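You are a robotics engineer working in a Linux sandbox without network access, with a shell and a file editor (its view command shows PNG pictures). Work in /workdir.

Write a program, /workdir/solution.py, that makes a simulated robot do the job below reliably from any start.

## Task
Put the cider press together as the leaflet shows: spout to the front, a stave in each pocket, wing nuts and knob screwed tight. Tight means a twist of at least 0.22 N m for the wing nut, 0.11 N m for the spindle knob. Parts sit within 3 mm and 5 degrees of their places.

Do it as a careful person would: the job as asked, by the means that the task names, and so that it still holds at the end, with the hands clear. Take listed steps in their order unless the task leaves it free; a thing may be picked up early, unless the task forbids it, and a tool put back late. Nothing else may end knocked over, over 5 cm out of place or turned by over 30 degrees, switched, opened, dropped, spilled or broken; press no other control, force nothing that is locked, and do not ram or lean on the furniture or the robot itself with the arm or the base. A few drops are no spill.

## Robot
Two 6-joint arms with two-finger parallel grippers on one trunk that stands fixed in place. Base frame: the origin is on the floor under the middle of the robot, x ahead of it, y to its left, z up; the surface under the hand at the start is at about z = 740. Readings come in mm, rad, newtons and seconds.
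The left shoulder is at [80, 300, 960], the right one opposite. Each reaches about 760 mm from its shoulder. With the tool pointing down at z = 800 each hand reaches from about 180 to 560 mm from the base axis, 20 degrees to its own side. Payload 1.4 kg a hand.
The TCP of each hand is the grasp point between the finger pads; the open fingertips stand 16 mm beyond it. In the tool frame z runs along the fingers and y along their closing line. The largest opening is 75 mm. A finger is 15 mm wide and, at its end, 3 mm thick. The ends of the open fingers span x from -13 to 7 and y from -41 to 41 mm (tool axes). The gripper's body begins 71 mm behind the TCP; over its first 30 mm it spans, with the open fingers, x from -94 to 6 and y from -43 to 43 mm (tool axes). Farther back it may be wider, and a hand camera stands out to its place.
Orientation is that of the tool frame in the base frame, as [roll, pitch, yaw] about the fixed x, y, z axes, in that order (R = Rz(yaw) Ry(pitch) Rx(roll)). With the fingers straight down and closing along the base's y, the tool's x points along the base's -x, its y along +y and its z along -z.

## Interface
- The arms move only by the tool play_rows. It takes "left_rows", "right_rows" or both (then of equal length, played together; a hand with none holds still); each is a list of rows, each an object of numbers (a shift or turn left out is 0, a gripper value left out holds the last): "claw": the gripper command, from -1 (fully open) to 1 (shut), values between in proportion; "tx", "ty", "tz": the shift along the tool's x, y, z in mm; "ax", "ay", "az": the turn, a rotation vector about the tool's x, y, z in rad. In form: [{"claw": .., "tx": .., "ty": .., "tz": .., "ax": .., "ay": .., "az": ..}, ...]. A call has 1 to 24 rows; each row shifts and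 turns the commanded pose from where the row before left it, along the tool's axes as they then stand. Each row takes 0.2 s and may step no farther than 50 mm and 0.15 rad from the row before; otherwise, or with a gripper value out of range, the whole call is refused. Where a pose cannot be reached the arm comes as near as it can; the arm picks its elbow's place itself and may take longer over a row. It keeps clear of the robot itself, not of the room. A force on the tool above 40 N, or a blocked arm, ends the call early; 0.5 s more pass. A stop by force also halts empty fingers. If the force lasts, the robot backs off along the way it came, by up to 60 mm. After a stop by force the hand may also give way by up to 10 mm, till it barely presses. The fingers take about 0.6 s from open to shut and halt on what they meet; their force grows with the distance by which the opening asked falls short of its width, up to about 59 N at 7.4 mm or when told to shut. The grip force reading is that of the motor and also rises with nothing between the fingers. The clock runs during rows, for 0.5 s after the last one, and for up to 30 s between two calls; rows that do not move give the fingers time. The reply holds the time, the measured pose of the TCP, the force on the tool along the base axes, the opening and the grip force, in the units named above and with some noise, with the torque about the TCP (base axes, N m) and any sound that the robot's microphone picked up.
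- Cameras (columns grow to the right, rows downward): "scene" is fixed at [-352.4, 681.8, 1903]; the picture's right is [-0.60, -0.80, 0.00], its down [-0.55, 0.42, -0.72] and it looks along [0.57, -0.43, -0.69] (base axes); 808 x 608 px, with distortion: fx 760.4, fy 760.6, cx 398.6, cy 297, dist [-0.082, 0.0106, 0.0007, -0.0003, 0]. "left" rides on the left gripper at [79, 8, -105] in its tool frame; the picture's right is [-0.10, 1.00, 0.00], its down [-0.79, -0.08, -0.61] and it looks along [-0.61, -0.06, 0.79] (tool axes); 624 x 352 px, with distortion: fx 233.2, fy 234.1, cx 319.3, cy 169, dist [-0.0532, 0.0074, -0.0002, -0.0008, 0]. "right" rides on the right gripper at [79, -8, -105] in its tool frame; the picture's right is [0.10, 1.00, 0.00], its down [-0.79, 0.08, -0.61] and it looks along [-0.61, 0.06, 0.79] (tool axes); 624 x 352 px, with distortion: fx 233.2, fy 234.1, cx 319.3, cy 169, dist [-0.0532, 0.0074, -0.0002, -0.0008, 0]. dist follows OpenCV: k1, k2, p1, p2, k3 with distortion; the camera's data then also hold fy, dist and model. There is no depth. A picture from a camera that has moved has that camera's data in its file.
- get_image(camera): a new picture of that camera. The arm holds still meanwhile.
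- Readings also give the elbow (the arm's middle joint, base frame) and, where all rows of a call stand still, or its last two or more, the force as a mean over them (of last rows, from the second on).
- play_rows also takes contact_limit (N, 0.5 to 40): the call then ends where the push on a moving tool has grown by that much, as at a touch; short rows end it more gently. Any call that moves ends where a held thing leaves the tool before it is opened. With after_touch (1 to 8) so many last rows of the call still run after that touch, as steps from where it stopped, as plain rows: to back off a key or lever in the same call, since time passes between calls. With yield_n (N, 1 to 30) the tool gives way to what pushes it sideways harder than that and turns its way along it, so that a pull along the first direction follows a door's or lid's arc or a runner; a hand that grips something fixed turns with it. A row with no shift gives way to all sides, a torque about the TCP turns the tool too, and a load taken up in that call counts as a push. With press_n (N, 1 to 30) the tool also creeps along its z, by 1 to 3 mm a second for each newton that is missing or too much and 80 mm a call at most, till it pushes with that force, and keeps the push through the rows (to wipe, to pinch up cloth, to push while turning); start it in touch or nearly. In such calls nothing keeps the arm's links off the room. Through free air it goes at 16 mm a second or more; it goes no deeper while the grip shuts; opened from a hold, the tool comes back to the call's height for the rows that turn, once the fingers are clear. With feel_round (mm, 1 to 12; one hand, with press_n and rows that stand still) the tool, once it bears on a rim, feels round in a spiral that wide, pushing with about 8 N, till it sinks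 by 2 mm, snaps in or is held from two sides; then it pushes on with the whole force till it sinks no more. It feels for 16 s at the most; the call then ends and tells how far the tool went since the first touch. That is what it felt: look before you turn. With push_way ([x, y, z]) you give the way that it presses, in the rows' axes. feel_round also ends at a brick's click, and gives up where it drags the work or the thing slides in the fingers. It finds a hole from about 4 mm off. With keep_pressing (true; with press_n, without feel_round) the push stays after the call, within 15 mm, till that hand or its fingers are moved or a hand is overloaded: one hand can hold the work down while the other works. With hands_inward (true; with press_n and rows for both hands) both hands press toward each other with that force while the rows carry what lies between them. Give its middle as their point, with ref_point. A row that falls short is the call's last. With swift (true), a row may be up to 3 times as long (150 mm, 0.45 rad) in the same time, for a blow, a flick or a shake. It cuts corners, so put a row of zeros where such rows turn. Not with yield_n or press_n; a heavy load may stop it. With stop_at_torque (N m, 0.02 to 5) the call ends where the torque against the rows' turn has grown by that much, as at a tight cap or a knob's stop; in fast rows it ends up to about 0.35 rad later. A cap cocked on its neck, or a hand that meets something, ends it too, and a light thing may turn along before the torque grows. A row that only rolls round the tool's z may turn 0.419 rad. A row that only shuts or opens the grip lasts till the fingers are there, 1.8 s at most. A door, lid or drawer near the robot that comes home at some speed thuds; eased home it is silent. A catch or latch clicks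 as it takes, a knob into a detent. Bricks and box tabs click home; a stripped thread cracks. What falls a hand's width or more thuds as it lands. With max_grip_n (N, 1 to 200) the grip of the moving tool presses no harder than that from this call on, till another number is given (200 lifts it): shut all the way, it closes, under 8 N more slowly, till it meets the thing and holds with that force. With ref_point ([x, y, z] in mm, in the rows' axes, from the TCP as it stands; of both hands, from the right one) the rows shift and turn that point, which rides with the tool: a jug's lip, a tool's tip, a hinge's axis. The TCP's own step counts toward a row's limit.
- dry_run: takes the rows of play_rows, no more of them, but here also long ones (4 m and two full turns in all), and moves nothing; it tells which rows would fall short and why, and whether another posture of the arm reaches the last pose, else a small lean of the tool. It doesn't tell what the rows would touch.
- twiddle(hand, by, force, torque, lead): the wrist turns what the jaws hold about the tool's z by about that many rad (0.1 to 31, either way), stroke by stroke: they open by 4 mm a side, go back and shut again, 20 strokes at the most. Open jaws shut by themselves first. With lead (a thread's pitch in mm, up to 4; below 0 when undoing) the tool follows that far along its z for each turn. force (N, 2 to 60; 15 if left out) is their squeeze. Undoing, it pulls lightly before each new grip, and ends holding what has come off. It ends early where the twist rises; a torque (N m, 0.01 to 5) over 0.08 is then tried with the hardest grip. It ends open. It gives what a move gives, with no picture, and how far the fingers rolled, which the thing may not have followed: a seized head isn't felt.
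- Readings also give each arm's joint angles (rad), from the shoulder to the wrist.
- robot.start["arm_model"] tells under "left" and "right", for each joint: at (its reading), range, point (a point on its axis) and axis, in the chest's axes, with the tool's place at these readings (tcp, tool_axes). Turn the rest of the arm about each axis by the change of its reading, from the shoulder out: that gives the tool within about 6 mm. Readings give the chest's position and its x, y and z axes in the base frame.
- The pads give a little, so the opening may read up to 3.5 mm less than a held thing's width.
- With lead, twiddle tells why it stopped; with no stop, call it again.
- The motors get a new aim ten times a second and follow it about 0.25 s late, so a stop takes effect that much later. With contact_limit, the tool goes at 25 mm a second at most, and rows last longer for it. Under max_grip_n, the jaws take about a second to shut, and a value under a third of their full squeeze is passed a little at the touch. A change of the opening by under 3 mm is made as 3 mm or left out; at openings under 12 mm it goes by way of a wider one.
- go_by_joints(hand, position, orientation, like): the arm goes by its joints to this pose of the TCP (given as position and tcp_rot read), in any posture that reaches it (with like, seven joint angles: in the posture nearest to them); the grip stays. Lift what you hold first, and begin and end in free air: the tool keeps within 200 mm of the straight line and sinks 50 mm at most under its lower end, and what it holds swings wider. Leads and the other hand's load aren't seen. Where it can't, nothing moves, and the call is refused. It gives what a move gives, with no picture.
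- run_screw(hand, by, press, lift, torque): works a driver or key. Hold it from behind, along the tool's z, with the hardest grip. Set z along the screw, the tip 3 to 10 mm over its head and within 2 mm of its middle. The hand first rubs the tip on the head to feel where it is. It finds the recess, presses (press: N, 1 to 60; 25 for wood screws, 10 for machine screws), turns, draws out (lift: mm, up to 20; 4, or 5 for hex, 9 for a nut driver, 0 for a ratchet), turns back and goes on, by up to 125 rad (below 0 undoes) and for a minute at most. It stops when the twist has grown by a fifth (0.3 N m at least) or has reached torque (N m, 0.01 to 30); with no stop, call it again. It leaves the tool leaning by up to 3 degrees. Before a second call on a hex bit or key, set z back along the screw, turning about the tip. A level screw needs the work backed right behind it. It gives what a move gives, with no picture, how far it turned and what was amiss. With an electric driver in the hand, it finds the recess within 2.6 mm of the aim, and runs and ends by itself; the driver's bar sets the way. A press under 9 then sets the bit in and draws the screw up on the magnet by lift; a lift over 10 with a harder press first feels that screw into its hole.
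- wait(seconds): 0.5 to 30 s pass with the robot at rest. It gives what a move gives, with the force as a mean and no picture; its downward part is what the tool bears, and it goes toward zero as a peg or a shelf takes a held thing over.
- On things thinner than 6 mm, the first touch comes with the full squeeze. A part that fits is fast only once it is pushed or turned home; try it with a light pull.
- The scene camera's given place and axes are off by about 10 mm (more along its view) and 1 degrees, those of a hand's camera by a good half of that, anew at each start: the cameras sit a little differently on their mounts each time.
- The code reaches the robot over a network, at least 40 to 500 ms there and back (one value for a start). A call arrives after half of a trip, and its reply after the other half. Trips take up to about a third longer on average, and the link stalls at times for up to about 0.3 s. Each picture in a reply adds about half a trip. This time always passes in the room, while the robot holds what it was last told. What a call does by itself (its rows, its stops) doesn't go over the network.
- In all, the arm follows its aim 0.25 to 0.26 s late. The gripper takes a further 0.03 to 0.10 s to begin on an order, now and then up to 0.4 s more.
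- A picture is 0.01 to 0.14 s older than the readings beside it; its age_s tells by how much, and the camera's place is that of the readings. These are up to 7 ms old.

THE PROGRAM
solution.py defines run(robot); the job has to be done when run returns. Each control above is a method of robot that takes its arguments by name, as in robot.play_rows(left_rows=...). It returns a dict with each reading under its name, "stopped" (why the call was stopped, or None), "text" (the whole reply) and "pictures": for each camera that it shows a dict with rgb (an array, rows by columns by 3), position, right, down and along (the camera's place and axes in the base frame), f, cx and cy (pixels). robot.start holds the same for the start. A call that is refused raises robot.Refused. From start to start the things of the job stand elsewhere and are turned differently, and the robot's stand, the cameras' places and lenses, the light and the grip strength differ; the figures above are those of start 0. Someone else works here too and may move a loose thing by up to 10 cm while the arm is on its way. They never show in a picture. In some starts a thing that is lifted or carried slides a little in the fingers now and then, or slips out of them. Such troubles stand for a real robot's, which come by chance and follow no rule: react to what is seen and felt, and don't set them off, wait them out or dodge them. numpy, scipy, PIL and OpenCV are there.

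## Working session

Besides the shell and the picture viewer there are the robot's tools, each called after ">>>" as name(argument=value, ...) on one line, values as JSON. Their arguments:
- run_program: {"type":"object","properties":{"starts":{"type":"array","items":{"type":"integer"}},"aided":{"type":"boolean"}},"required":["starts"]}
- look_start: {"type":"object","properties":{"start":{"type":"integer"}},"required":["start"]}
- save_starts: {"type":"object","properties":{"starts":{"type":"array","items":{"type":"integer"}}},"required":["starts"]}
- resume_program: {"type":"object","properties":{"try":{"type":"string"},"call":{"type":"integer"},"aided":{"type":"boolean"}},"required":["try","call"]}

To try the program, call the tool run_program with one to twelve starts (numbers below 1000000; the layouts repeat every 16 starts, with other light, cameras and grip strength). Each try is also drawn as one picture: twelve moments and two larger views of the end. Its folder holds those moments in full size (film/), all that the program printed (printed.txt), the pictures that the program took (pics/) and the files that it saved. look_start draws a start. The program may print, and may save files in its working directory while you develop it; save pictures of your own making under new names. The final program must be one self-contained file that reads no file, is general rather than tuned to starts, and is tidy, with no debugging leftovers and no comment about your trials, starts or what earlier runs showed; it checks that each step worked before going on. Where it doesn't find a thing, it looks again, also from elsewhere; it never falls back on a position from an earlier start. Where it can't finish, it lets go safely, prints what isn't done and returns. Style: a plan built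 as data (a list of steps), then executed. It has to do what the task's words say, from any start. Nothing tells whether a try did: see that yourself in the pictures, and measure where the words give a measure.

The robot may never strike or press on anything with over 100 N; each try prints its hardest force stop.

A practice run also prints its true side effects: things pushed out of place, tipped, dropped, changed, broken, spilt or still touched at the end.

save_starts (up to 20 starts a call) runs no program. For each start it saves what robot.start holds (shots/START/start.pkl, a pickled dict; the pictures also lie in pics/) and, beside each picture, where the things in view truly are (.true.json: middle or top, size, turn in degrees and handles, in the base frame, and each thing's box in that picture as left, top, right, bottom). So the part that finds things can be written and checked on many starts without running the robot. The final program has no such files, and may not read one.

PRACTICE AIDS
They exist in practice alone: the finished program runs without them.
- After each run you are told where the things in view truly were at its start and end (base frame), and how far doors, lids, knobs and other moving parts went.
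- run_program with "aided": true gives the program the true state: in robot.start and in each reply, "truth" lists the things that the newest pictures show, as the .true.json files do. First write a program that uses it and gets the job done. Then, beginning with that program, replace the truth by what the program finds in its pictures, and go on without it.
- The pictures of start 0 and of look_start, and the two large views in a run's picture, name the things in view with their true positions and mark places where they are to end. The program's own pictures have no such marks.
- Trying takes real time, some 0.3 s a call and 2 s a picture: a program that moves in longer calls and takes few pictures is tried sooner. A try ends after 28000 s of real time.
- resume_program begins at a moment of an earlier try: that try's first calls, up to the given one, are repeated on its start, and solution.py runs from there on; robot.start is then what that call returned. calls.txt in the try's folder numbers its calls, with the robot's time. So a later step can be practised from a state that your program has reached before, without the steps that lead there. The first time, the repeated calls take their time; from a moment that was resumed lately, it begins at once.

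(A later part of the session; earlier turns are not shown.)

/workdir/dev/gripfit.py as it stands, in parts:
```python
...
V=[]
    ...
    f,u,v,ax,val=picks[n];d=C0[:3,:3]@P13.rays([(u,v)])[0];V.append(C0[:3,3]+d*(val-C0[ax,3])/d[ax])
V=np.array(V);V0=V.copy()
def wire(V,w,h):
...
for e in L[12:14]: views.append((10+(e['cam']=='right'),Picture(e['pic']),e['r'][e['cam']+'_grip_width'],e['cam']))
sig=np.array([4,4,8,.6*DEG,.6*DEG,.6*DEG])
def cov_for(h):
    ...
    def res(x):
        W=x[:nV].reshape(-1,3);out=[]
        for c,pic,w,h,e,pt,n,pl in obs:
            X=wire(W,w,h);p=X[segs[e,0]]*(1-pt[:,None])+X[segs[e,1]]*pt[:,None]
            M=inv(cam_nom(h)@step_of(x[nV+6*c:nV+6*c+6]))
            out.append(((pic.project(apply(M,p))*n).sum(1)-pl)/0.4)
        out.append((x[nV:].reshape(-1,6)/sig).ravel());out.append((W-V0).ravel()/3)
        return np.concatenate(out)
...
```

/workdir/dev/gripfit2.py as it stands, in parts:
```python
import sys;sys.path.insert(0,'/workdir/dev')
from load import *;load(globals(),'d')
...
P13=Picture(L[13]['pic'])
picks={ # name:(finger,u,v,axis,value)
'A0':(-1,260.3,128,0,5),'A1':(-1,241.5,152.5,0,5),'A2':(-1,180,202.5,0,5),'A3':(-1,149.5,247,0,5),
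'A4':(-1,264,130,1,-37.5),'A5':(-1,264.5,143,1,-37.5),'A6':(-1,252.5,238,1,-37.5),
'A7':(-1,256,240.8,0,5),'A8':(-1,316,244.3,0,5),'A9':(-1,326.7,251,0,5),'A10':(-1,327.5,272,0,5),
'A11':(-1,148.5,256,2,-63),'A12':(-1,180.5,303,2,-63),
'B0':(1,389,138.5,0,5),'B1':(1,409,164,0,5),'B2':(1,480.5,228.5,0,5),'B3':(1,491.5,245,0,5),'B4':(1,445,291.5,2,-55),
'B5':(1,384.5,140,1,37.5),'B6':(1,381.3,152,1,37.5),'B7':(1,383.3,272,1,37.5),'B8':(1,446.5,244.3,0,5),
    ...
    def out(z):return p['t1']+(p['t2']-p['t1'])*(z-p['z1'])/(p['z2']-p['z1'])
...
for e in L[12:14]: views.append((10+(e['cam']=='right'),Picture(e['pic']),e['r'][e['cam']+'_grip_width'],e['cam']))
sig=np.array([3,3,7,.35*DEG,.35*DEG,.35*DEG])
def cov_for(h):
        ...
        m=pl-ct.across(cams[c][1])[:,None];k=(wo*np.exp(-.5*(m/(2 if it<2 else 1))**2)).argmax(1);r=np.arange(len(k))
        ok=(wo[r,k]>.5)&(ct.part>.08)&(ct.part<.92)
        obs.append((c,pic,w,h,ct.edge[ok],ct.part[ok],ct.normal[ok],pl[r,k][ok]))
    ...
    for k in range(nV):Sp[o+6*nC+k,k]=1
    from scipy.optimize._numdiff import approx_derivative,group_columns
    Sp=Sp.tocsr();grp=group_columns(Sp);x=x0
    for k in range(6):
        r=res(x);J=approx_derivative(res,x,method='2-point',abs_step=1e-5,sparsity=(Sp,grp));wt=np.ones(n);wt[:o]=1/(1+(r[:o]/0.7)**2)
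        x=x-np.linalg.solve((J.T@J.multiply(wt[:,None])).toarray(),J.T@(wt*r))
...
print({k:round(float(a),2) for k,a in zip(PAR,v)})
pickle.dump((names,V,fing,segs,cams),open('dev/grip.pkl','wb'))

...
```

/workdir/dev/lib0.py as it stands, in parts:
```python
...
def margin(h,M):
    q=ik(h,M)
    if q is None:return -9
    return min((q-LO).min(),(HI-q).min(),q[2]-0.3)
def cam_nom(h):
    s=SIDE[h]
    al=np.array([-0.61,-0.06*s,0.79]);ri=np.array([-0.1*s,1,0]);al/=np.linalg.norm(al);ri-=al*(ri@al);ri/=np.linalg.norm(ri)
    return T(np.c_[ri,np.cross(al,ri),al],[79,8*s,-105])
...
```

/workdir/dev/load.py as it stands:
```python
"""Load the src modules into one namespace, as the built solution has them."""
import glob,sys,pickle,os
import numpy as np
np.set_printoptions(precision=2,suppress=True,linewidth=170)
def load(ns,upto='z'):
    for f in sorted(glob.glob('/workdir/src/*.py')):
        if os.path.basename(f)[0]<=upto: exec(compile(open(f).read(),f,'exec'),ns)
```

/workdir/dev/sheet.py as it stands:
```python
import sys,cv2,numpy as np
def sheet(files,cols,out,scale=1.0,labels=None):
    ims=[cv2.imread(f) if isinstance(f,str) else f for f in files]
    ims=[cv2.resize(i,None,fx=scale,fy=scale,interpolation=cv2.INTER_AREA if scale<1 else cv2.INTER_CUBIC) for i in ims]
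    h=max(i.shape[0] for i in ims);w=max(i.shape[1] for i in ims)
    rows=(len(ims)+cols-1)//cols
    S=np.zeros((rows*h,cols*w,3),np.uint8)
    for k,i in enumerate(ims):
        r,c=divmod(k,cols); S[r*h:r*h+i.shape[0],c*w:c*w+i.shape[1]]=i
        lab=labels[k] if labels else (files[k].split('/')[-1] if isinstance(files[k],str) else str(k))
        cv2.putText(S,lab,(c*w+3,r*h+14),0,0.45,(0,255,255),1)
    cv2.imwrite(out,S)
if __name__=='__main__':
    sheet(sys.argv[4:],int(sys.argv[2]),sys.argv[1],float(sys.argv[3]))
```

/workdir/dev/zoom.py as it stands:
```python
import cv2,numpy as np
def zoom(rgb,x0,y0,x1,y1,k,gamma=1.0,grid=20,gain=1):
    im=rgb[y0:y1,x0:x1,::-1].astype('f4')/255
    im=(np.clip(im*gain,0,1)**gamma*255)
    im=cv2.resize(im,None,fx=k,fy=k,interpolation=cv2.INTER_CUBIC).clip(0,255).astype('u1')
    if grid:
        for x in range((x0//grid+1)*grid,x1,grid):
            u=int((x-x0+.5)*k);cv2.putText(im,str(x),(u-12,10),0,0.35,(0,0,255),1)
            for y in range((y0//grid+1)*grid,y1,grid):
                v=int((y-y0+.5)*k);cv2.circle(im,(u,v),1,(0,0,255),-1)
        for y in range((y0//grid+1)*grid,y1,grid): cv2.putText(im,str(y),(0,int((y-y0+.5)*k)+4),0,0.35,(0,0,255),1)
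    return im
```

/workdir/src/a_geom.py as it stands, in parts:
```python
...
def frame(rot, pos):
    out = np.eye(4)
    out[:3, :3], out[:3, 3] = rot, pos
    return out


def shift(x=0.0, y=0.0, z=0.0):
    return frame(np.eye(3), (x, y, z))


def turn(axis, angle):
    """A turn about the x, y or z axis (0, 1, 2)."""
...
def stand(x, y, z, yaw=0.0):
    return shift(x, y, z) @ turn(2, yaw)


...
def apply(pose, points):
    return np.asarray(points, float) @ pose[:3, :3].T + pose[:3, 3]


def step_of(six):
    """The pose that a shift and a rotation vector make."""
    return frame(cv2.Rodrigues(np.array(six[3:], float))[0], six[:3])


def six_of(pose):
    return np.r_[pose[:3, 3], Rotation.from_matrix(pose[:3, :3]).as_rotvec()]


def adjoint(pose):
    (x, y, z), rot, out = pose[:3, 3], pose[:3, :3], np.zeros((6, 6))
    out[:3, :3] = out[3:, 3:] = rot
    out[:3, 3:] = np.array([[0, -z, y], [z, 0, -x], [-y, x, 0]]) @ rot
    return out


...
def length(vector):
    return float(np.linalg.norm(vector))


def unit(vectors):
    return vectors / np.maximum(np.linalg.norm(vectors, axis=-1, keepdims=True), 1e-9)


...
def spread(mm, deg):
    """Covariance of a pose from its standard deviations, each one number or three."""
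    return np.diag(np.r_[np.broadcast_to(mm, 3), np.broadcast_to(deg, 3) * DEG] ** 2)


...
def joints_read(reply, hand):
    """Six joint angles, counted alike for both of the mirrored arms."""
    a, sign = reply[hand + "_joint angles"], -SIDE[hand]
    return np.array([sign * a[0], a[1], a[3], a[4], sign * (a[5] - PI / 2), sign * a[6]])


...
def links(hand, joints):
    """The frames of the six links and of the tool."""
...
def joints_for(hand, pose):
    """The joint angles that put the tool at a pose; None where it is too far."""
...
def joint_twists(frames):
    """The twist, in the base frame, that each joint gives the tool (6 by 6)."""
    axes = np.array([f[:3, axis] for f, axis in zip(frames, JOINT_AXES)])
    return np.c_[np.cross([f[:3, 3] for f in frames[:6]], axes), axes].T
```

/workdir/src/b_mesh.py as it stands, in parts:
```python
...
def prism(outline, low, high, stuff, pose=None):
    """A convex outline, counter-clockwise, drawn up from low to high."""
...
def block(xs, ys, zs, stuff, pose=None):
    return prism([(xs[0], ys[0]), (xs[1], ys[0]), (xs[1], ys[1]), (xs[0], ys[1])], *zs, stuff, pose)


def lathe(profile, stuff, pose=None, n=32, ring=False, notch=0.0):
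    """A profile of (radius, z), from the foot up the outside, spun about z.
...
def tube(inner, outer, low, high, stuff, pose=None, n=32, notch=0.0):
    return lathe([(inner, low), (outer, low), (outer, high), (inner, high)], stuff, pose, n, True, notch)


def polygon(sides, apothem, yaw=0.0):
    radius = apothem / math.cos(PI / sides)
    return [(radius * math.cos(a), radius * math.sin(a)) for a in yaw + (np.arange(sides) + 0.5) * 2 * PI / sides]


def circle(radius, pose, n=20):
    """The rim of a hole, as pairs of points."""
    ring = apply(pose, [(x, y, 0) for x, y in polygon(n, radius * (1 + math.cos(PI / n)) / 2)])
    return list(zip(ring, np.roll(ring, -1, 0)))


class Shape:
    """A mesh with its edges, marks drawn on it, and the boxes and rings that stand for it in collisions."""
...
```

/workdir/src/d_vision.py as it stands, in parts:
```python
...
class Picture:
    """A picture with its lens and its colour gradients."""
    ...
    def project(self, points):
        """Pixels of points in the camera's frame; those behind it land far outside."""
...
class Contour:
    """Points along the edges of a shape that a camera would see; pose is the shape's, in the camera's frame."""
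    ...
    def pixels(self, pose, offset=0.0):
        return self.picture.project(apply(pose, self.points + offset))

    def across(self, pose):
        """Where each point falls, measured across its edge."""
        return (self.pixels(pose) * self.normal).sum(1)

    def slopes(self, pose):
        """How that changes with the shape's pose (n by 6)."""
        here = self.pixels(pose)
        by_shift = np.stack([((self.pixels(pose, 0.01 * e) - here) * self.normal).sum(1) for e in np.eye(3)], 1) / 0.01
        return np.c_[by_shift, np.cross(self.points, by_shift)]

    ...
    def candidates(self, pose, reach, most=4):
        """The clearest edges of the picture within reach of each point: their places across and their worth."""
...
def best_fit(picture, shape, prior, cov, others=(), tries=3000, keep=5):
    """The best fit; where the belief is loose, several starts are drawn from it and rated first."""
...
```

View /workdir/view/a.png

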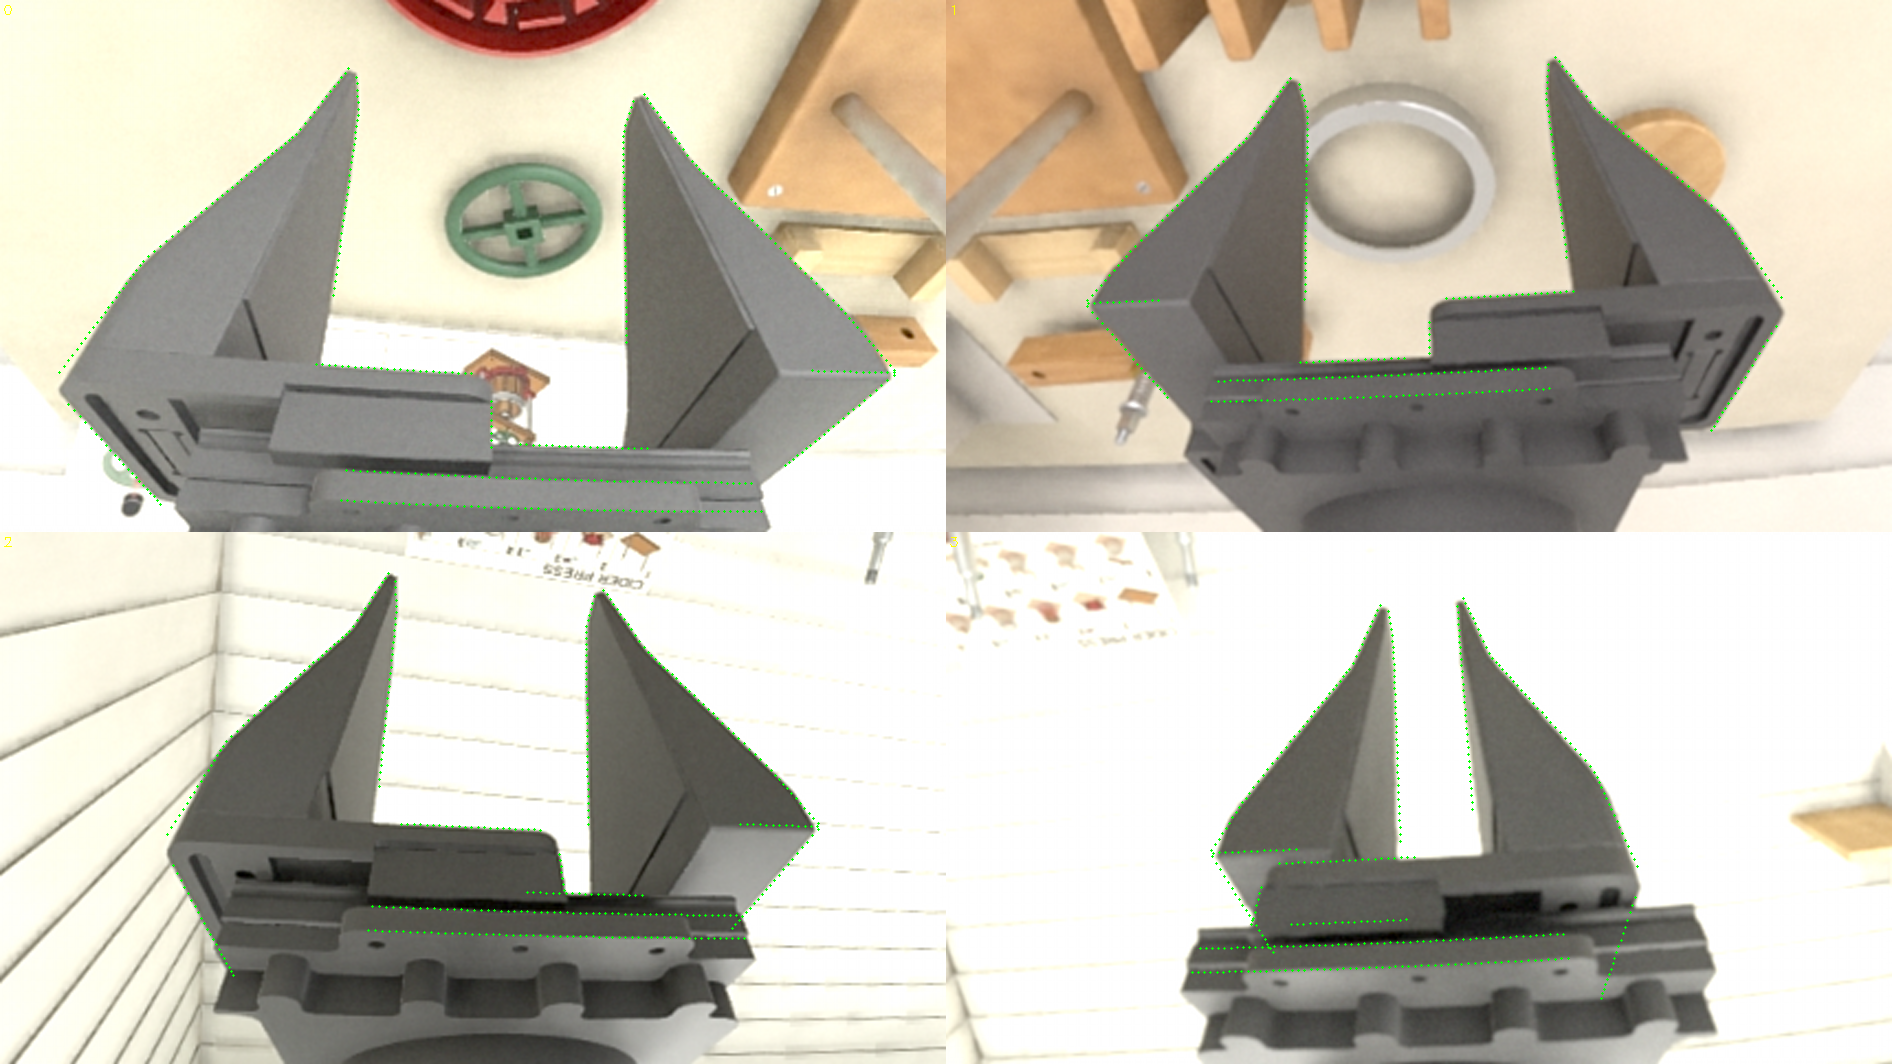

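```bash
cd /workdir; python3 - <<'E'
s=open('dev/gripfit.py').read()
s=s.replace("sig=np.array([4,4,8,.6*DEG,.6*DEG,.6*DEG])","sig=np.array([3,3,7,.35*DEG,.35*DEG,.35*DEG])")
s=s.replace("'A0':(-1,260.3,128,0,5)","'A0':(-1,259.3,129.3,0,5)").replace("'B0':(1,389,138.5,0,5)","'B0':(1,390,139.7,0,5)")
s=s.replace("V=np.array(V);V0=V.copy()","V=pickle.load(open('dev/grip0.pkl','rb'))[1];V[0]=(5.5,-40,14);V[13]=(5.5,41,14);V[18]=(5,38,17);V0=V.copy();UV=np.array([picks[n][1:3] for n in names])")
s=s.replace("out.append((W-V0).ravel()/3)","out.append((W-V0).ravel()/30);out.append((P13.project(apply(inv(cam_nom('right')@step_of(x[nV+66:nV+72])),W))-UV).ravel()/0.5)")
s=s.replace("    from scipy.optimize._numdiff","""    for k in range(2*len(V)):Sp[o+6*nC+nV+k,3*(k//2):3*(k//2)+3]=1;Sp[o+6*nC+nV+k,nV+66:nV+72]=1
    from scipy.optimize._numdiff""")
s=s.replace("ok=(wo[r,k]>.5)&","ok=((ct.edge<14)|(w>70)|(ct.edge>15))&((w>70)|~np.isin(ct.edge,(7,11,14)))&(wo[r,k]>.5)&")
s=s.replace("for k in range(6):\n        r=res","for k in range(12):\n        r=res").replace("method='2-point',abs_step=1e-5","method='2-point',abs_step=1e-6")
s+=open('dev/gripfit2.py').read().split("pickle.dump((names,V,fing,segs,cams),open('dev/grip.pkl','wb'))")[1]
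open('dev/gripfit3.py','w').write(s)
E
python3 dev/gripfit.py >/dev/null; cp dev/grip.pkl dev/grip0.pkl; python3 dev/gripfit3.py
```

```text
support [0.74 0.77 0.87 0.9 ]
0 median px 0.11522143834626775 mount sd [2.59 3.3  6.83 0.33 0.33 0.3 ] mean L [ 0.09 -0.12 -0.52  0.06  0.07  0.05] R [ 0.1   0.11  0.59 -0.06  0.05 -0.02]
support [0.78 0.82 0.91 0.95]
1 median px 0.11019107207090428 mount sd [2.58 3.29 6.82 0.33 0.33 0.3 ] mean L [ 0.1  -0.12 -0.52  0.06  0.07  0.04] R [ 0.11  0.11  0.59 -0.06  0.04 -0.01]
support [0.78 0.82 0.92 0.95]
2 median px 0.10924088847644953 mount sd [2.59 3.29 6.82 0.33 0.33 0.3 ] mean L [ 0.11 -0.12 -0.52  0.06  0.07  0.04] R [ 0.12  0.11  0.59 -0.06  0.04 -0.01]
support [0.78 0.82 0.92 0.95]
3 median px 0.10895228235398235 mount sd [2.58 3.29 6.82 0.33 0.33 0.3 ] mean L [ 0.11 -0.12 -0.52  0.06  0.07  0.04] R [ 0.12  0.11  0.59 -0.06  0.04 -0.01]
A0 [  5.89 -40.58  12.77]
A1 [  6.47 -44.77 -13.27]
A2 [  5.52 -61.17 -50.  ]
A3 [  3.82 -62.54 -67.63]
A4 [  3.92 -37.8   15.54]
A5 [ -7.86 -37.34  12.87]
A6 [-44.57 -39.35 -28.46]
A7 [  6.65 -27.12 -64.7 ]
A8 [  6.6   -6.49 -64.64]
A9 [  3.05  -2.13 -65.02]
A10 [  5.64  -2.73 -74.26]
A11 [  1.22 -62.97 -69.59]
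A12 [-37.24 -63.09 -69.49]
B0 [ 5.78 40.61 12.91]
B1 [  6.2   44.76 -12.59]
B2 [  6.29  62.38 -54.68]
B3 [  6.14  62.46 -62.71]
B4 [-33.81  61.89 -62.99]
B5 [ 3.44 37.84 15.81]
B6 [-7.61 37.3  13.26]
B7 [-56.16  40.37 -40.75]
B8 [  4.    44.43 -61.73]
C0 [ -1.09  -0.9  -71.03]
C1 [ -1.01  17.48 -71.04]
C2 [  6.42 -23.2  -81.16]
C3 [  6.36  22.17 -81.1 ]
C4 [  6.36 -23.18 -77.74]
C5 [  7.22  22.43 -78.25]
```

```bash
cd /workdir; cat > dev/models.py <<'E'
# parametric part models (development only)
DIM=dict(
 base=dict(bx=80,by=130,bh=18,py=100,pr=8,ps=150,sr=5,pt=185,sx=66,sy=116),
 pan=dict(R=76,Ri=73,H=24,f=4,a=51,h=20,w=17,wo=62,l0=63,l1=66,lw=11,lh=20,ew=16,e0=15,e1=24,ey=118,hy=100,hr=9,sw=8,so=11,sh=14,sx=108),
 hoop=dict(R=68,Ri=54,H=21,Rs=65,t=3),
 plate=dict(R=47,H=14,r=14,top=100,cr=11),
 wheel=dict(R=50,r=6,z=6,a=12,h=15,b=6.5,sw=3.5,s0=3,s1=11),
 knob=dict(R=13,H=12,top=25),
 nut=dict(R=9,H=11,r=5,t=2,x0=8,z0=3,x1=23,z1=14,x2=21,z2=23,x3=16,z3=23,z4=11),
 washer=dict(R=13,r=5.5,H=2),
 yoke=dict(L=122,w=17,z0=18,z1=42,hy=100,hr=6,nw=13,nh=49,sr=8,c0=72,c1=75,cr=12,sq=6,q1=89,tr=4,top=102),
 rack=dict(x=58,y=88,H=22),
 stave=dict(a=5,b=16,H=100),
 rest=dict(x=20,y=48,H=4,py=26,pw=4,px=15,ph=14),
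 cradle=dict(x=27,y=70,H=4,yi=50,h=26),
)
class D_(dict):
    __getattr__=dict.__getitem__
def make(kind,d=None):
    d=D_(d or DIM[kind]);M=[]
    if kind=='base':
        P=[block((-d.bx,d.bx),(-d.by,d.by),(0,d.bh),'oak')]
        for s in (-1,1):
            P.append(lathe([(d.pr,d.bh),(d.pr,d.ps-2),(d.pr-2,d.ps),(d.sr,d.ps),(d.sr,d.pt)],'steel',shift(0,s*d.py),20))
            for t in (-1,1):M+=circle(4.5,shift(t*d.sx,s*d.sy,d.bh),10)
    if kind=='pan':
        P=[tube(d.Ri,d.R,0,d.H,'red',n=54,notch=d.sw/d.Ri),prism(polygon(24,d.Ri+.6),0.5,d.f,'red'),prism(polygon(9,d.a),d.f,d.h,'red')]
        for k in range(9):
            P.append(block((d.l0,d.l1),(-d.lw,d.lw),(d.f,d.lh),'red',turn(2,k*40*DEG)))
            c=apply(turn(2,-20*DEG),[(d.a,d.w,0),(d.wo,d.w,0)])[:,:2]
            P.append(prism([c[0],c[1],c[1]*(1,-1),c[0]*(1,-1)],d.f,d.h,'red',turn(2,(k*40+20)*DEG)))
        for s in (0,PI):
            P.append(block((-d.ew,d.ew),(d.Ri,d.ey),(d.e0,d.e1),'red',turn(2,s)));M+=circle(d.hr,turn(2,s)@shift(0,d.hy,d.e1))
        P.append(block((-d.sx,-d.Ri),(-d.so,d.so),(0,d.f),'red'))
        for ys in ((d.sw,d.so),(-d.so,-d.sw)):P.append(block((-d.sx,-d.Ri-1),ys,(0,d.sh),'red'))
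    if kind=='hoop':P=[lathe([(d.Rs,0),(d.R,0),(d.R,d.H),(d.Ri,d.H),(d.Ri,d.H-d.t),(d.Rs,d.H-d.t)],'steel',n=54,ring=True)]
    if kind=='plate':P=[lathe([(d.R,0),(d.R,d.H),(d.r,d.H),(d.r,d.top)],'oak',n=36)];M=circle(d.cr,shift(0,0,d.top))
    if kind=='wheel':
        P=[lathe([(d.R+d.r*math.cos(a),d.z+d.r*math.sin(a)) for a in np.arange(12)*PI/6],'green',n=40,ring=True),
           lathe([(d.b*2**.5,0),(d.a*2**.5,0),(d.a*2**.5,d.h),(d.b*2**.5,d.h)],'green',turn(2,PI/4),4,True)]
        P+=[block((d.a,d.R),(-d.sw,d.sw),(d.s0,d.s1),'green',turn(2,k*PI/2)) for k in range(4)]
    if kind=='knob':P=[lathe([(d.R,0)]+[(d.R*math.cos(a),d.H+(d.top-d.H)*math.sin(a)) for a in np.arange(7)*PI/13],'black',n=20)]
    if kind=='nut':
        P=[tube(d.r,d.R,0,d.H,'brass',n=20)]
        P+=[prism([(d.x0,d.z0),(d.x1,d.z1),(d.x2,d.z2),(d.x3,d.z3),(d.x0,d.z4)],-d.t,d.t,'brass',turn(2,s)@turn(0,PI/2)) for s in (0,PI)]
    if kind=='washer':P=[tube(d.r,d.R,0,d.H,'steel',n=24)]
    if kind=='yoke':
        P=[block((-d.w,d.w),(-d.L,d.L),(d.z0,d.z1),'oak'),prism(polygon(6,d.nw),d.z1,d.nh,'brass'),
           lathe([(d.sr,0),(d.sr,d.c0),(d.cr,d.c0),(d.cr,d.c1),(d.tr,d.c1),(d.tr,d.top)],'steel',n=16),block((-d.sq,d.sq),(-d.sq,d.sq),(d.c1,d.q1),'steel')]
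        for s in (-1,1):M+=circle(d.hr,shift(0,s*d.hy,d.z1),14)+circle(d.hr,shift(0,s*d.hy,d.z0),14)
    if kind=='rack':P=[block((-d.x,d.x),(-d.y,d.y),(0,d.H),'pine')]
    if kind=='stave':P=[block((-d.a,d.a),(-d.b,d.b),(0,d.H),'oak')]
    if kind=='rest':P=[block((-d.x,d.x),(-d.y,d.y),(0,d.H),'pine')]+[block((-d.px,d.px),(s*d.py-d.pw,s*d.py+d.pw),(d.H,d.ph),'pine') for s in (-1,1)]
    if kind=='cradle':P=[block((-d.x,d.x),(-d.yi,d.yi),(0,d.H),'pine')]+[block((-d.x,d.x),ys,(0,d.h),'pine') for ys in ((d.yi,d.y),(-d.y,-d.yi))]
    return Shape(P,M)
E
cat > src/c_hand.py <<'E'
# ---------------------------------------------------------------- the gripper

# Lines that a hand's camera sees on its own open gripper (the right one; the left one is its mirror image).
GRIPPER_LINES = (
    ((5.9, -40.6, 12.8), (6.5, -44.8, -13.3), (5.5, -61.2, -50.0), (3.8, -62.5, -67.6)),
    ((3.9, -37.8, 15.5), (-7.9, -37.3, 12.9), (-44.6, -39.35, -28.5)),
    ((5.8, 40.6, 12.9), (6.2, 44.8, -12.6), (6.3, 62.4, -54.7), (6.15, 62.45, -62.7), (-33.8, 61.9, -63.0)),
    ((3.4, 37.85, 15.8), (-7.6, 37.3, 13.3), (-56.2, 40.4, -40.8)),
    ((6.65, -27.1, -64.7), (6.6, -6.5, -64.65)), ((3.05, -2.15, -65.0), (5.65, -2.75, -74.3)),
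    ((1.2, -63.0, -69.6), (-37.2, -63.1, -69.5)), ((6.15, 62.45, -62.7), (4.0, 44.4, -61.7)),
    ((-1.1, -0.9, -71.0), (-1.0, 17.5, -71.05)), ((6.4, -23.2, -81.15), (6.35, 22.2, -81.1)),
    ((6.35, -23.2, -77.75), (7.2, 22.4, -78.25)))
FULL_OPENING = 75.0
FINGERTIP = 16.0


def gripper_wire(hand):
    lines = [np.array(line) * (1, -SIDE[hand], 1) for line in GRIPPER_LINES]
    return Shape([], [pair for line in lines for pair in zip(line, line[1:])])


def camera_mount(hand):
    """Where a hand's camera is meant to sit in the tool's frame."""
    along = unit(np.array([-0.609, -0.0605 * SIDE[hand], 0.791]))
    right = unit(np.cross(along, (0, 0, -1.0)))
    return frame(np.c_[right, np.cross(along, right), along], (79, 7.8 * SIDE[hand], -105))


def slab(sections, stuff):
    """A solid through level rectangles, each given as z, (x from, to), (y from, to)."""
    points = np.array([(xs[i], ys[j], z) for z, xs, ys in sections for i, j in ((0, 0), (1, 0), (1, 1), (0, 1))], float)
    last = 4 * len(sections) - 4
    faces = [[3, 2, 1, 0], [last, last + 1, last + 2, last + 3]]
    for k, i in itertools.product(range(0, last, 4), range(4)):
        a, b = k + i, k + (i + 1) % 4
        faces += [[a, b, b + 4], [a, b + 4, a + 4]]
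    return points, faces, stuff


# A finger from root to tip: z, how far back it reaches in x, and its thickness.  Its front is at x = 6.3.
FINGER = ((-70, -93, 25.5), (-53, -93, 25), (-44, -62, 21), (-13, -31, 7.5), (13, -8, 3), (16, -4, 2.5))


def gripper_shape(opening, grow=0.0):
    """The fingers and the body as a mesh, grown all round by a margin."""
    pieces = [block((-94, 7 + grow), (-44 - grow, 44 + grow), (-135, -62 + grow), "black")]
    for sign in (-1, 1):
        pieces.append(slab([(z + grow * (z > 0), (back - grow, 6.3 + grow),
                             sorted((sign * (opening / 2 - grow), sign * (opening / 2 + thick + grow))))
                            for z, back, thick in FINGER], "black"))
    return Shape(pieces)
E
cat > dev/ba.py <<'E'
import sys;sys.path.insert(0,'/workdir/dev')
from load import *;load(globals(),'d')
exec(open('/workdir/dev/models.py').read())
from zoom import zoom
from sheet import sheet
import json,os
if os.path.exists('/workdir/dev/dims.json'):
    for k,v in json.load(open('/workdir/dev/dims.json')).items():DIM[k].update({a:b for a,b in v.items() if a in DIM[k]})
def overlay(pic,items,k=2,crop=None,flip=True,gamma=.8):
    x0,y0,x1,y1=crop or (0,0,*pic.size)
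    im=zoom(pic.rgb,x0,y0,x1,y1,k,gamma,0,1.2)
    for px,col in items:
        for j,u in enumerate(px): cv2.circle(im,tuple(np.clip((((u-[x0,y0]+.5)*k-.5)*8).round(),-1e5,1e5).astype(int)),6,col if isinstance(col,tuple) else ((0,255,0) if col[j] else (255,0,255)),-1,cv2.LINE_AA,3)
    return np.ascontiguousarray(im[::-1,::-1]) if flip else im
class Scene:
    """views: dict(pic,hand,q,w,cam); bodies: name -> [kind,pose,sd6]"""
    def shapes(s): s.S={k:make(k) for k in DIM}
    def others(s,v,name):
        C=inv(v['cam']);o=[(s.S[b[0]],C@b[1]) for n,b in s.B.items() if n!=name]
        if v['hand'] in HANDS:o.append((gripper_shape(v['w'],1.5),inv(s.mount[v['hand']])))
        return o
    def adjust(s,reach,free,iters=3,prior_sd=4.,only=None):
        s.shapes();names=list(s.B);nv=len(s.V);nb=len(names)
        dk=[(k,a) for k in DIM for a in DIM[k] if free(k,a)];n=6*nv+6*nb+len(dk)
        obs=[]
        for i,v in enumerate(s.V):
            for j,nm in enumerate(names):
                kind,P,_=s.B[nm];rel=inv(v['cam'])@P
                if length(rel[:3,3])>520 and v['hand']!='scene':continue
                ct=Contour(v['pic'],s.S[kind],rel,s.others(v,nm))
                if ct.weight.sum()<8:continue
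                obs.append((i,j,ct,*ct.candidates(rel,2.5*reach+1)))
        dS={}
        for k,a in dk: dS[k,a]=(make(k,{**DIM[k],a:DIM[k][a]+.01}).points-s.S[k].points)/.01
        for width in np.geomspace(reach,.6,iters):
            s.shapes();H=np.zeros((n,n));g=np.zeros(n);tot=hit=0
            for i,j,ct,pl,wo in obs:
                kind,P,_=s.B[names[j]];rel=inv(s.V[i]['cam'])@P;S=s.S[kind];e=S.edges[ct.edge];t=ct.part[:,None]
                ct.points=S.points[e[:,0]]*(1-t)+S.points[e[:,1]]*t
                J=ct.slopes(rel);m=pl-ct.across(rel)[:,None];like=wo*np.exp(-.5*(m/width)**2)
                sh=like/(like.sum(1,keepdims=True)+.15)*ct.weight[:,None]/.5**2
                idx=[q for q,(k,a) in enumerate(dk) if k==kind]
                Jd=[((dS[dk[q]][e[:,0]]*(1-t)+dS[dk[q]][e[:,1]]*t)*J[:,:3]).sum(1) for q in idx]
                A=np.column_stack([-J@adjoint(inv(rel)),J]+Jd);ix=np.r_[6*i:6*i+6,6*nv+6*j:6*nv+6*j+6,6*nv+6*nb+np.array(idx,int)]
                H[np.ix_(ix,ix)]+=A.T@(A*sh.sum(1)[:,None]);g[ix]+=A.T@(sh*m).sum(1)
                tot+=ct.weight.sum();hit+=like.max(1)@ct.weight
            for i,v in enumerate(s.V):H[6*i:6*i+6,6*i:6*i+6]+=np.linalg.inv(spread(5,2))
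            for j,nm in enumerate(names):H[6*nv+6*j:6*nv+6*j+6,6*nv+6*j:6*nv+6*j+6]+=np.linalg.inv(s.B[nm][2])
            H[np.arange(n-len(dk),n),np.arange(n-len(dk),n)]+=1/prior_sd**2
            x=np.linalg.solve(H,g)
            for i,v in enumerate(s.V):v['cam']=v['cam']@step_of(x[6*i:6*i+6])
            for j,nm in enumerate(names):s.B[nm][1]=s.B[nm][1]@step_of(x[6*nv+6*j:6*nv+6*j+6])
            for q,(k,a) in enumerate(dk):DIM[k][a]+=x[n-len(dk)+q]
        s.C=np.linalg.inv(H);s.sd={k:np.sqrt(s.C[n-len(dk)+q,n-len(dk)+q]) for q,k in enumerate(dk)}
        s.shapes();print('hit',round(hit/tot,3),flush=True)
    def draw(s,i,k=1,crop=None,only=None):
        v=s.V[i];it=[]
        for nm,(kind,P,_) in s.B.items():
            rel=inv(v['cam'])@P;ct=Contour(v['pic'],s.S[kind],rel,s.others(v,nm),3 if k<3 else 1.5);it.append((ct.pixels(rel),(0,255,0)))
        return overlay(v['pic'],it,k,crop,v['hand']!='scene')
    def close(s,i,nm,size=450,half=None,at=None):
        v=s.V[i];kind,P,_=s.B[nm];u=v['pic'].project(apply(inv(v['cam'])@P,s.S[kind].points if at is None else [at]));c=(u.min(0)+u.max(0))/2;h=half or int(np.ptp(u,axis=0).max()/2+6)
        h=min(h,175);c=np.clip(c.astype(int),h,v['pic'].size-h);return s.draw(i,size/(2*h),(*(c-h),*(c+h)))
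    def report(s):
        for k in DIM:print(k,' '.join(f"{a}={b:.2f}"+(f"({s.sd[k,a]:.1f})" if s.sd.get((k,a),0)>.25 else '') for a,b in DIM[k].items()))
    def save(s,f):
        json.dump(DIM,open('/workdir/dev/dims.json','w'));pickle.dump((s.B,s.mount,[{k:x for k,x in v.items() if k!='pic'} for v in s.V]),open(f,'wb'))
    def load(s,f,log):
        s.B,s.mount,s.V=pickle.load(open(f,'rb'));L=pickle.load(open(log,'rb'))
        for v in s.V:v['pic']=Picture(L[v['i']]['pic'])
        s.shapes()
def fit_mount(h,pic):
    M=camera_mount(h);A=adjoint(M);f=best_fit(pic,gripper_wire(h),inv(M),A@spread((3,3.3,7),.35)@A.T,tries=8000,keep=6);return inv(f.pose),f.support
E
cat > dev/ba1.py <<'E'
exec(open('/workdir/dev/ba.py').read())
L=pickle.load(open('runs/004_start10/log.pkl','rb'))
s=Scene();s.shapes();flat=spread((20,20,.001),(.001,.001,20));rnd=spread((20,20,.001),.001)
s.B={'base':['base',stand(475,0,740),flat],'pan':['pan',stand(381,-324,740),flat],'hoop':['hoop',stand(534,262,740),spread(.001,.001)],'plate':['plate',stand(549,430,740),rnd],
 'wheel':['wheel',stand(548,-225,740,-107*DEG),flat],'yoke':['yoke',stand(673,54,740,3*DEG),flat],'rack':['rack',stand(346.7,252.5,740),flat]}
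for k,(x,y) in enumerate([(313.7,252.5+34*i) for i in range(-2,3)]+[(379.7,252+34*i+17) for i in range(-2,2)]):s.B[f'stave{k}']=['stave',stand(x,y,746,PI/2),spread(1,1)]
s.mount={}
for h,i in (('right',14),('left',41)):s.mount[h],sup=fit_mount(h,Picture(L[i]['pic']));print(h,sup,six_of(inv(camera_mount(h))@s.mount[h]))
s.V=[];off={h:np.zeros(6) for h in HANDS};wide={h:1 for h in HANDS}
for i,e in enumerate(L):
    h=e['cam']
    if h=='scene':continue
    q=joints_read(e['r'],h);fr=links(h,q+off[h]);v=dict(i=i,pic=Picture(e['pic']),hand=h,q=q,w=e['r'][h+'_grip_width'],cam=fr[-1]@s.mount[h])
    Jw=joint_twists(fr);Cq=np.diag((np.array([.5,.5,.5,1.5,1.5,1.5])*DEG*(1.5 if wide[h] else .5))**2)
    # all bodies as one shape
    class All:pass
    big=make('base');parts=[(s.S[k],P) for n,(k,P,_) in s.B.items() if length(P[:3,3]-v['cam'][:3,3])<420]
    big.points=np.vstack([apply(P,S.points) for S,P in parts]);o=np.cumsum([0]+[len(S.points) for S,P in parts])
    big.edges=np.vstack([S.edges+o[k] for k,(S,P) in enumerate(parts)]);big.edge_normals=np.vstack([S.edge_normals@P[:3,:3].T for S,P in parts]);big.creased=np.concatenate([S.creased for S,P in parts])
    big.triangles=np.vstack([apply(P,S.triangles) for S,P in parts]);big.normals=np.vstack([S.normals@P[:3,:3].T for S,P in parts]);big.radius=5000
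    A=adjoint(v['cam']);cov=Jw@Cq@Jw.T+A@spread(2,.2)@A.T
    f=best_fit(v['pic'],big,inv(v['cam']),cov,[(gripper_shape(v['w'],1.5),inv(s.mount[h]))],tries=6000)
    v['cam']=inv(f.pose);qq=joints_for(h,v['cam']@inv(s.mount[h]))
    print(i,e['tag'],round(f.support,2),round(f.seen),(qq-q)/DEG)
    if f.support>.3:off[h]=qq-q if wide[h] else .5*(off[h]+qq-q);wide[h]=0
    s.V.append(v)
s.save('dev/s10.pkl')
sheet([s.draw(i) for i in (0,4,9,16,21,26,28,37,43)],3,'view/a.png')
E
time python3 dev/ba1.py
```

```text
right 0.1268827882676769 [  1.07  -4.78 -13.27  -0.     0.01  -0.  ]
left 0.10918728574807351 [ -0.95  -7.47 -12.17  -0.    -0.     0.  ]
1 pan 0.12 1103 [-1.48 -0.4   0.76 -0.5   3.34  1.22]
2 pan 0.13 1190 [ 0.17 -0.13 -0.32  1.33  3.47 -1.04]
3 pan 0.1 1005 [-1.48 -1.22  0.04  1.27  6.02  3.56]
4 pan 0.09 1599 [-0.46 -1.76 -3.04 -0.84  2.9   1.27]
5 pan 0.21 1119 [-1.35 -0.99 -2.16  4.83 -0.54  3.08]
6 pan 0.14 1379 [-1.39 -0.69 -1.35  3.8  -2.94  5.1 ]
7 pan 0.25 729 [-2.89 -1.11  0.9   2.68  6.9   1.53]
8 pan 0.11 1455 [ 0.13 -1.74 -0.4   4.75  0.07  3.44]
9 pan 0.1 1042 [-0.63 -2.28 -1.22  5.95  6.71  0.58]
10 wheel 0.17 1155 [ 0.08 -0.15  3.34 -3.75  1.67  0.67]
11 wheel 0.13 870 [ 0.03 -0.16  0.69 -0.9   0.08  0.41]
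12 wheel 0.14 1251 [ 0.81 -0.72 -1.9   4.19  0.83  0.88]
13 wheel 0.23 942 [ 1.97  0.62 -0.42  0.5   7.16 -1.23]
14 knob 0.11 535 [ 0.15  0.48 -2.76  6.48  3.29  4.52]
15 knob 0.09 390 [-0.37  0.54 -0.22  0.05 -0.79  2.58]
16 knob 0.26 185 [-0.27 -0.65 -0.28  0.93 -3.22 -2.06]
17 nut 0.1 1591 [-0.32 -0.48  0.9   0.72  1.18  0.63]
18 nut 0.17 1019 [ 1.18  0.68  0.23 -0.58  1.63  0.46]
19 nut 0.13 1187 [ 0.61  1.49 -2.    2.37 -2.21 -3.18]
20 nut 0.2 615 [ 1.84 -2.74 -2.23 -3.28  4.42 -0.86]
21 nut 0.07 1101 [-0.63 -0.73  0.15  0.7  -1.74 -1.97]
22 post 0.16 384 [-1.18 -1.21 -3.56  1.99  0.46  1.93]
23 post 0.15 320 [-0.52  1.14  0.69 -2.2  -2.16  0.42]
24 post 0.2 318 [-1.46 -1.41 -0.29  1.75 -2.79 -2.19]
25 post 0.25 307 [ 1.55 -0.75 -1.05  1.17 -0.87 -3.18]
26 base 0.22 780 [ 0.64  0.16 -0.16  0.89  2.01  2.6 ]
27 base 0.12 674 [-0.2   1.09 -1.27  0.78 -0.25 -0.18]
28 base 0.2 635 [ 0.49  1.67 -5.16  9.02  0.11 -2.38]
29 rack 0.28 771 [ 1.3   2.13 -3.03  4.96  4.52 -0.93]
30 rack 0.13 967 [ 0.07 -2.11  1.88 -1.15  2.04 -3.25]
31 rack 0.1 1056 [-0.36 -0.63 -0.01  0.93  1.77  5.55]
32 rack 0.12 1089 [ 0.87  0.52 -2.31  3.67 -0.25 -3.07]
33 rack 0.18 984 [ 2.85 -2.29 -1.44  0.4  -1.7  -1.63]
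34 rack 0.25 728 [ 0.25  0.41  1.36 -1.16 -5.2  -3.87]
35 hoop 0.09 984 [ 0.1   0.96 -1.6   1.42 -0.12  0.04]
36 hoop 0.18 1066 [-0.98 -0.09  0.54 -0.83 -1.85 -1.75]
37 hoop 0.12 1238 [ 2.38  1.92 -1.36  0.28  4.23 -4.47]
38 hoop 0.08 1117 [-1.38  0.45 -0.75  0.8  -2.12  0.59]
39 hoop 0.11 1235 [-1.42  0.51 -1.74  6.03 -2.76  0.68]
40 plate 0.13 630 [-2.37  3.85 -6.33  4.23 -8.32  3.  ]
41 plate 0.14 619 [-0.66 -1.49  0.23  1.5  -1.72 -0.78]
42 plate 0.13 574 [ 3.   -0.6  -2.39 -2.89 -0.98  1.9 ]
43 plate 0.19 262 [ 0.28  0.86 -8.45  0.07 -3.63 -0.44]
44 yoke 0.17 504 [-0.93  4.82 -4.83  4.78 -1.16 -5.71]
45 base 0.11 634 [-1.31  0.24 -0.66  0.46 -1.37 -1.87]
46 base 0.12 438 [-0.13  0.61 -0.26 -0.28 -0.75  0.24]
47 base 0.21 417 [-1.36 -0.11 -1.15 -2.13 -1.96  3.27]
real	0m16.497s
user	0m30.592s
sys	0m1.165s
```

View /workdir/view/a.png

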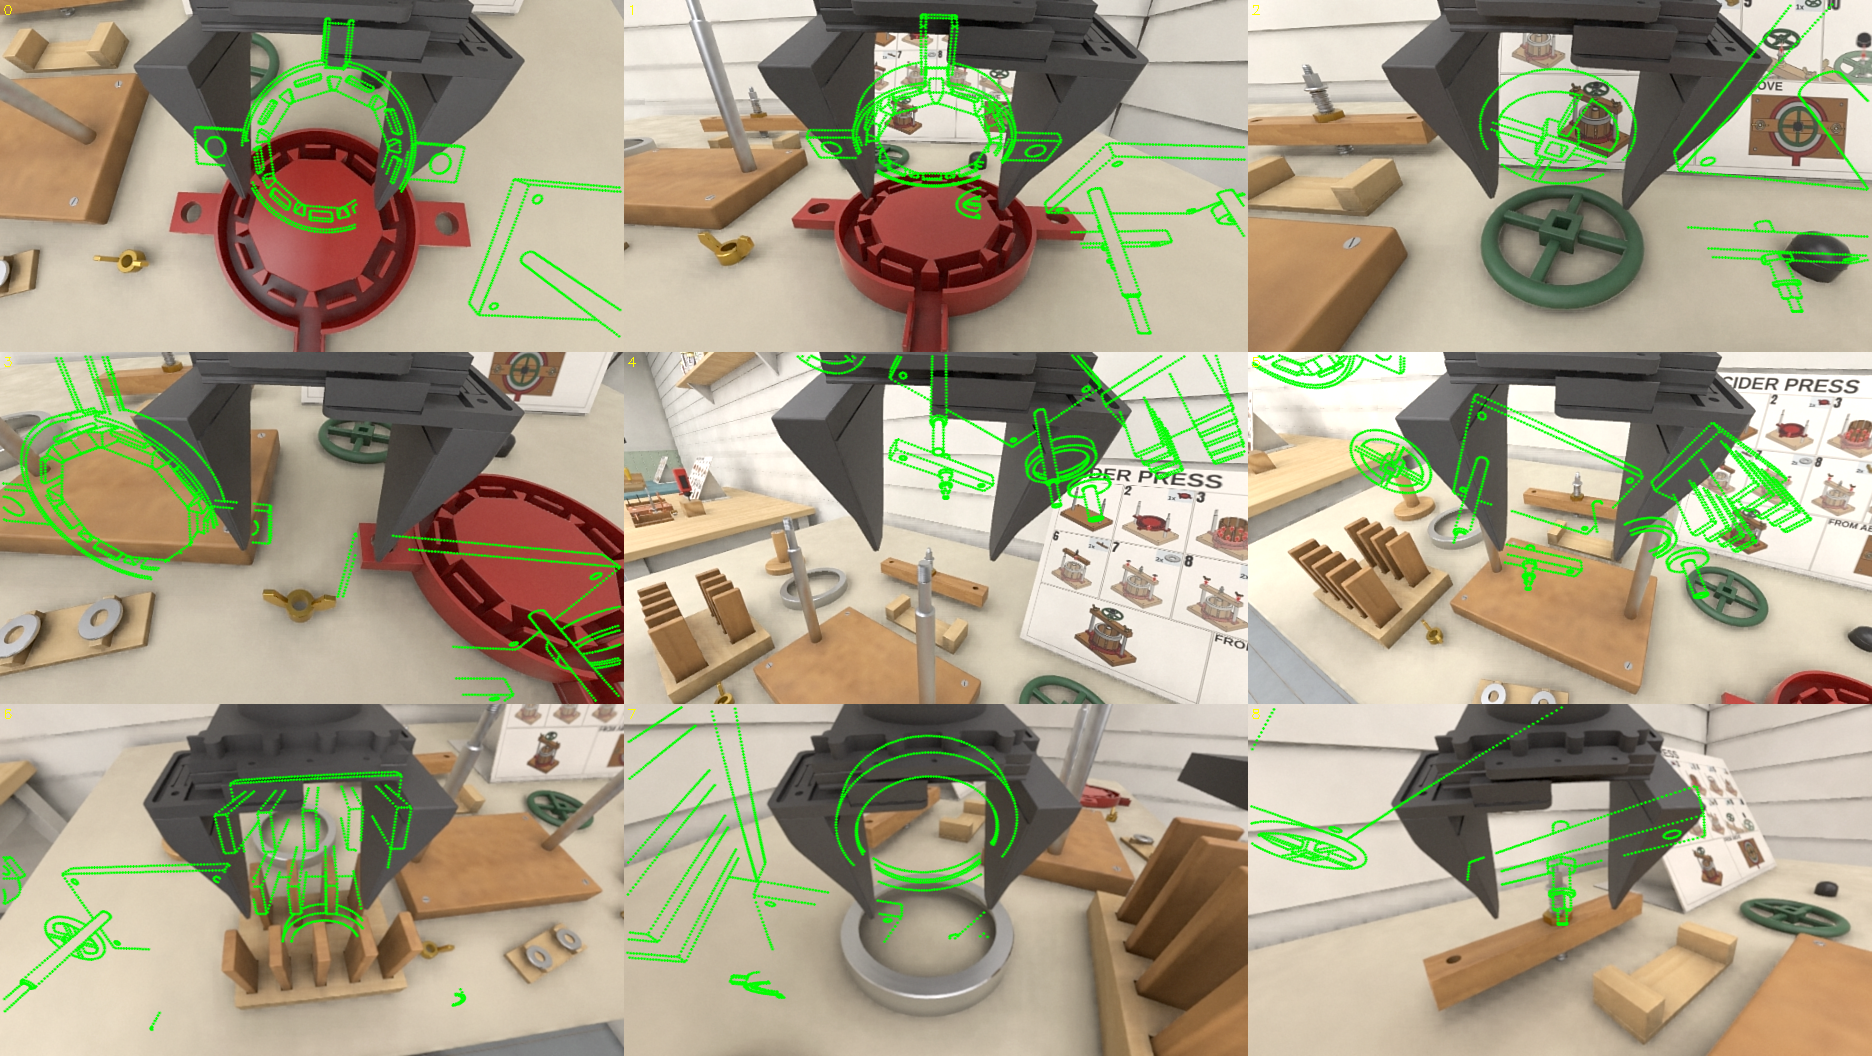

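```bash
cd /workdir; sed -i 's/np.cross(along, (0, 0, -1.0))/np.cross(along, (0, 0, 1.0))/' src/c_hand.py; time python3 dev/ba1.py
```

```text
right 0.8727032606698605 [ 3.77 -3.25  5.21 -0.   -0.   -0.  ]
left 0.9146936744017887 [  0.9    3.18 -13.21   0.     0.01  -0.01]
1 pan 0.36 1552 [-1.93  2.48 -3.29  1.04 -3.59 -0.85]
2 pan 0.4 1387 [-1.34  3.16 -2.99  0.29 -2.93 -0.19]
3 pan 0.42 1441 [-1.54  2.32 -1.4  -0.86 -3.5  -0.69]
4 pan 0.42 1770 [-1.68  1.74 -1.66  0.09 -3.08 -0.04]
5 pan 0.4 1296 [-2.68  3.03 -2.1  -0.63 -3.86  0.54]
6 pan 0.43 1458 [-2.61  0.61 -1.12  0.27 -3.61  0.31]
7 pan 0.45 1268 [-1.88  1.8  -1.04 -0.39 -3.82  0.59]
8 pan 0.48 1628 [-2.2   0.51 -1.33  0.71 -2.75 -0.84]
9 pan 0.5 1154 [-1.55  0.97 -1.63  0.84 -3.39 -0.09]
10 wheel 0.39 1160 [-0.88 -0.34  0.75 -0.38 -1.61  0.97]
11 wheel 0.5 898 [-1.2  -1.79  2.47 -0.6  -1.47  0.57]
12 wheel 0.42 1170 [-0.93 -2.29  3.52 -1.62 -2.59  1.6 ]
13 wheel 0.38 1168 [-0.98 -0.29  1.41 -1.92 -1.53  0.51]
14 knob 0.65 518 [-0.78 -1.03  1.12 -0.43 -1.53  1.64]
15 knob 0.7 257 [-1.99 -0.7   0.32  0.22 -3.77 -1.17]
16 knob 0.0 0 [-1.46  0.37 -0.59 -0.03 -3.57 -2.36]
17 nut 0.35 1596 [-1.01  0.3  -0.29  0.03 -1.63  0.68]
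18 nut 0.39 1083 [-1.11  0.15  0.27 -0.37 -1.77  0.53]
19 nut 0.37 1279 [-2.19  2.14 -1.31 -0.94 -2.39  0.25]
20 nut 0.37 558 [-2.73  0.97 -0.9   0.49 -4.3  -0.97]
21 nut 0.45 1296 [-1.89  0.36 -0.69 -0.   -2.66  0.46]
22 post 0.54 406 [-2.16  3.37 -2.54 -1.16 -2.04  0.95]
23 post 0.62 304 [-2.31  4.72 -3.45 -1.03 -2.17  0.8 ]
24 post 0.43 227 [-2.56  4.1  -3.99 -0.7  -1.95  0.95]
25 post 0.66 281 [-2.54  5.07 -3.83 -0.91 -3.33  0.34]
26 base 0.43 832 [-2.74  5.72 -5.81 -0.29 -2.18 -0.95]
27 base 0.33 980 [-3.56  4.84 -3.82 -1.26 -2.49 -1.51]
28 base 0.67 510 [-2.35  6.07 -6.68  0.91 -2.5  -0.42]
29 rack 0.6 850 [-0.1   1.13 -1.26  2.02 -1.44  0.13]
30 rack 0.64 647 [-0.25  2.99 -4.66  4.47 -1.18  0.48]
31 rack 0.58 955 [ 0.5   2.9  -2.77  3.16 -0.74  0.59]
32 rack 0.47 1176 [-0.85  2.82 -2.6   2.85 -1.97  0.27]
33 rack 0.63 1136 [-0.32  2.98 -2.93  3.4  -1.3   0.3 ]
34 rack 0.67 695 [ 0.19  2.68 -1.19  1.57 -1.12  0.91]
35 hoop 0.47 1012 [ 0.01  3.96 -6.89  6.05 -0.41  0.6 ]
36 hoop 0.62 1141 [-0.46  3.49 -5.16  5.43 -1.06 -0.05]
37 hoop 0.46 1203 [-0.18  3.71 -5.29  5.35 -1.35  0.24]
38 hoop 0.54 1149 [-0.3   3.46 -5.66  5.88 -1.04 -0.31]
39 hoop 0.55 1164 [-0.34  4.06 -7.25  6.8  -1.34  0.02]
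40 plate 0.67 608 [-0.97  5.2  -8.95  7.57 -0.63 -0.27]
41 plate 0.61 642 [-0.39  3.51 -4.46  5.32 -0.08  0.09]
42 plate 0.62 839 [-1.39  3.26 -4.31  4.85 -1.01 -1.01]
43 plate 0.61 529 [ -0.45   6.2  -10.33   8.29  -0.23  -0.02]
44 yoke 0.52 776 [ 0.91  5.26 -7.97  6.62  0.81  1.53]
45 base 0.4 600 [ 0.8   3.68 -7.46  8.02 -0.85  0.51]
46 base 0.48 362 [ 0.7   4.28 -7.61  6.02 -3.37  1.58]
47 base 0.51 388 [ 2.3   7.2  -9.99  5.3  -1.43  2.46]
real	0m15.989s
user	0m29.477s
sys	0m1.373s
```

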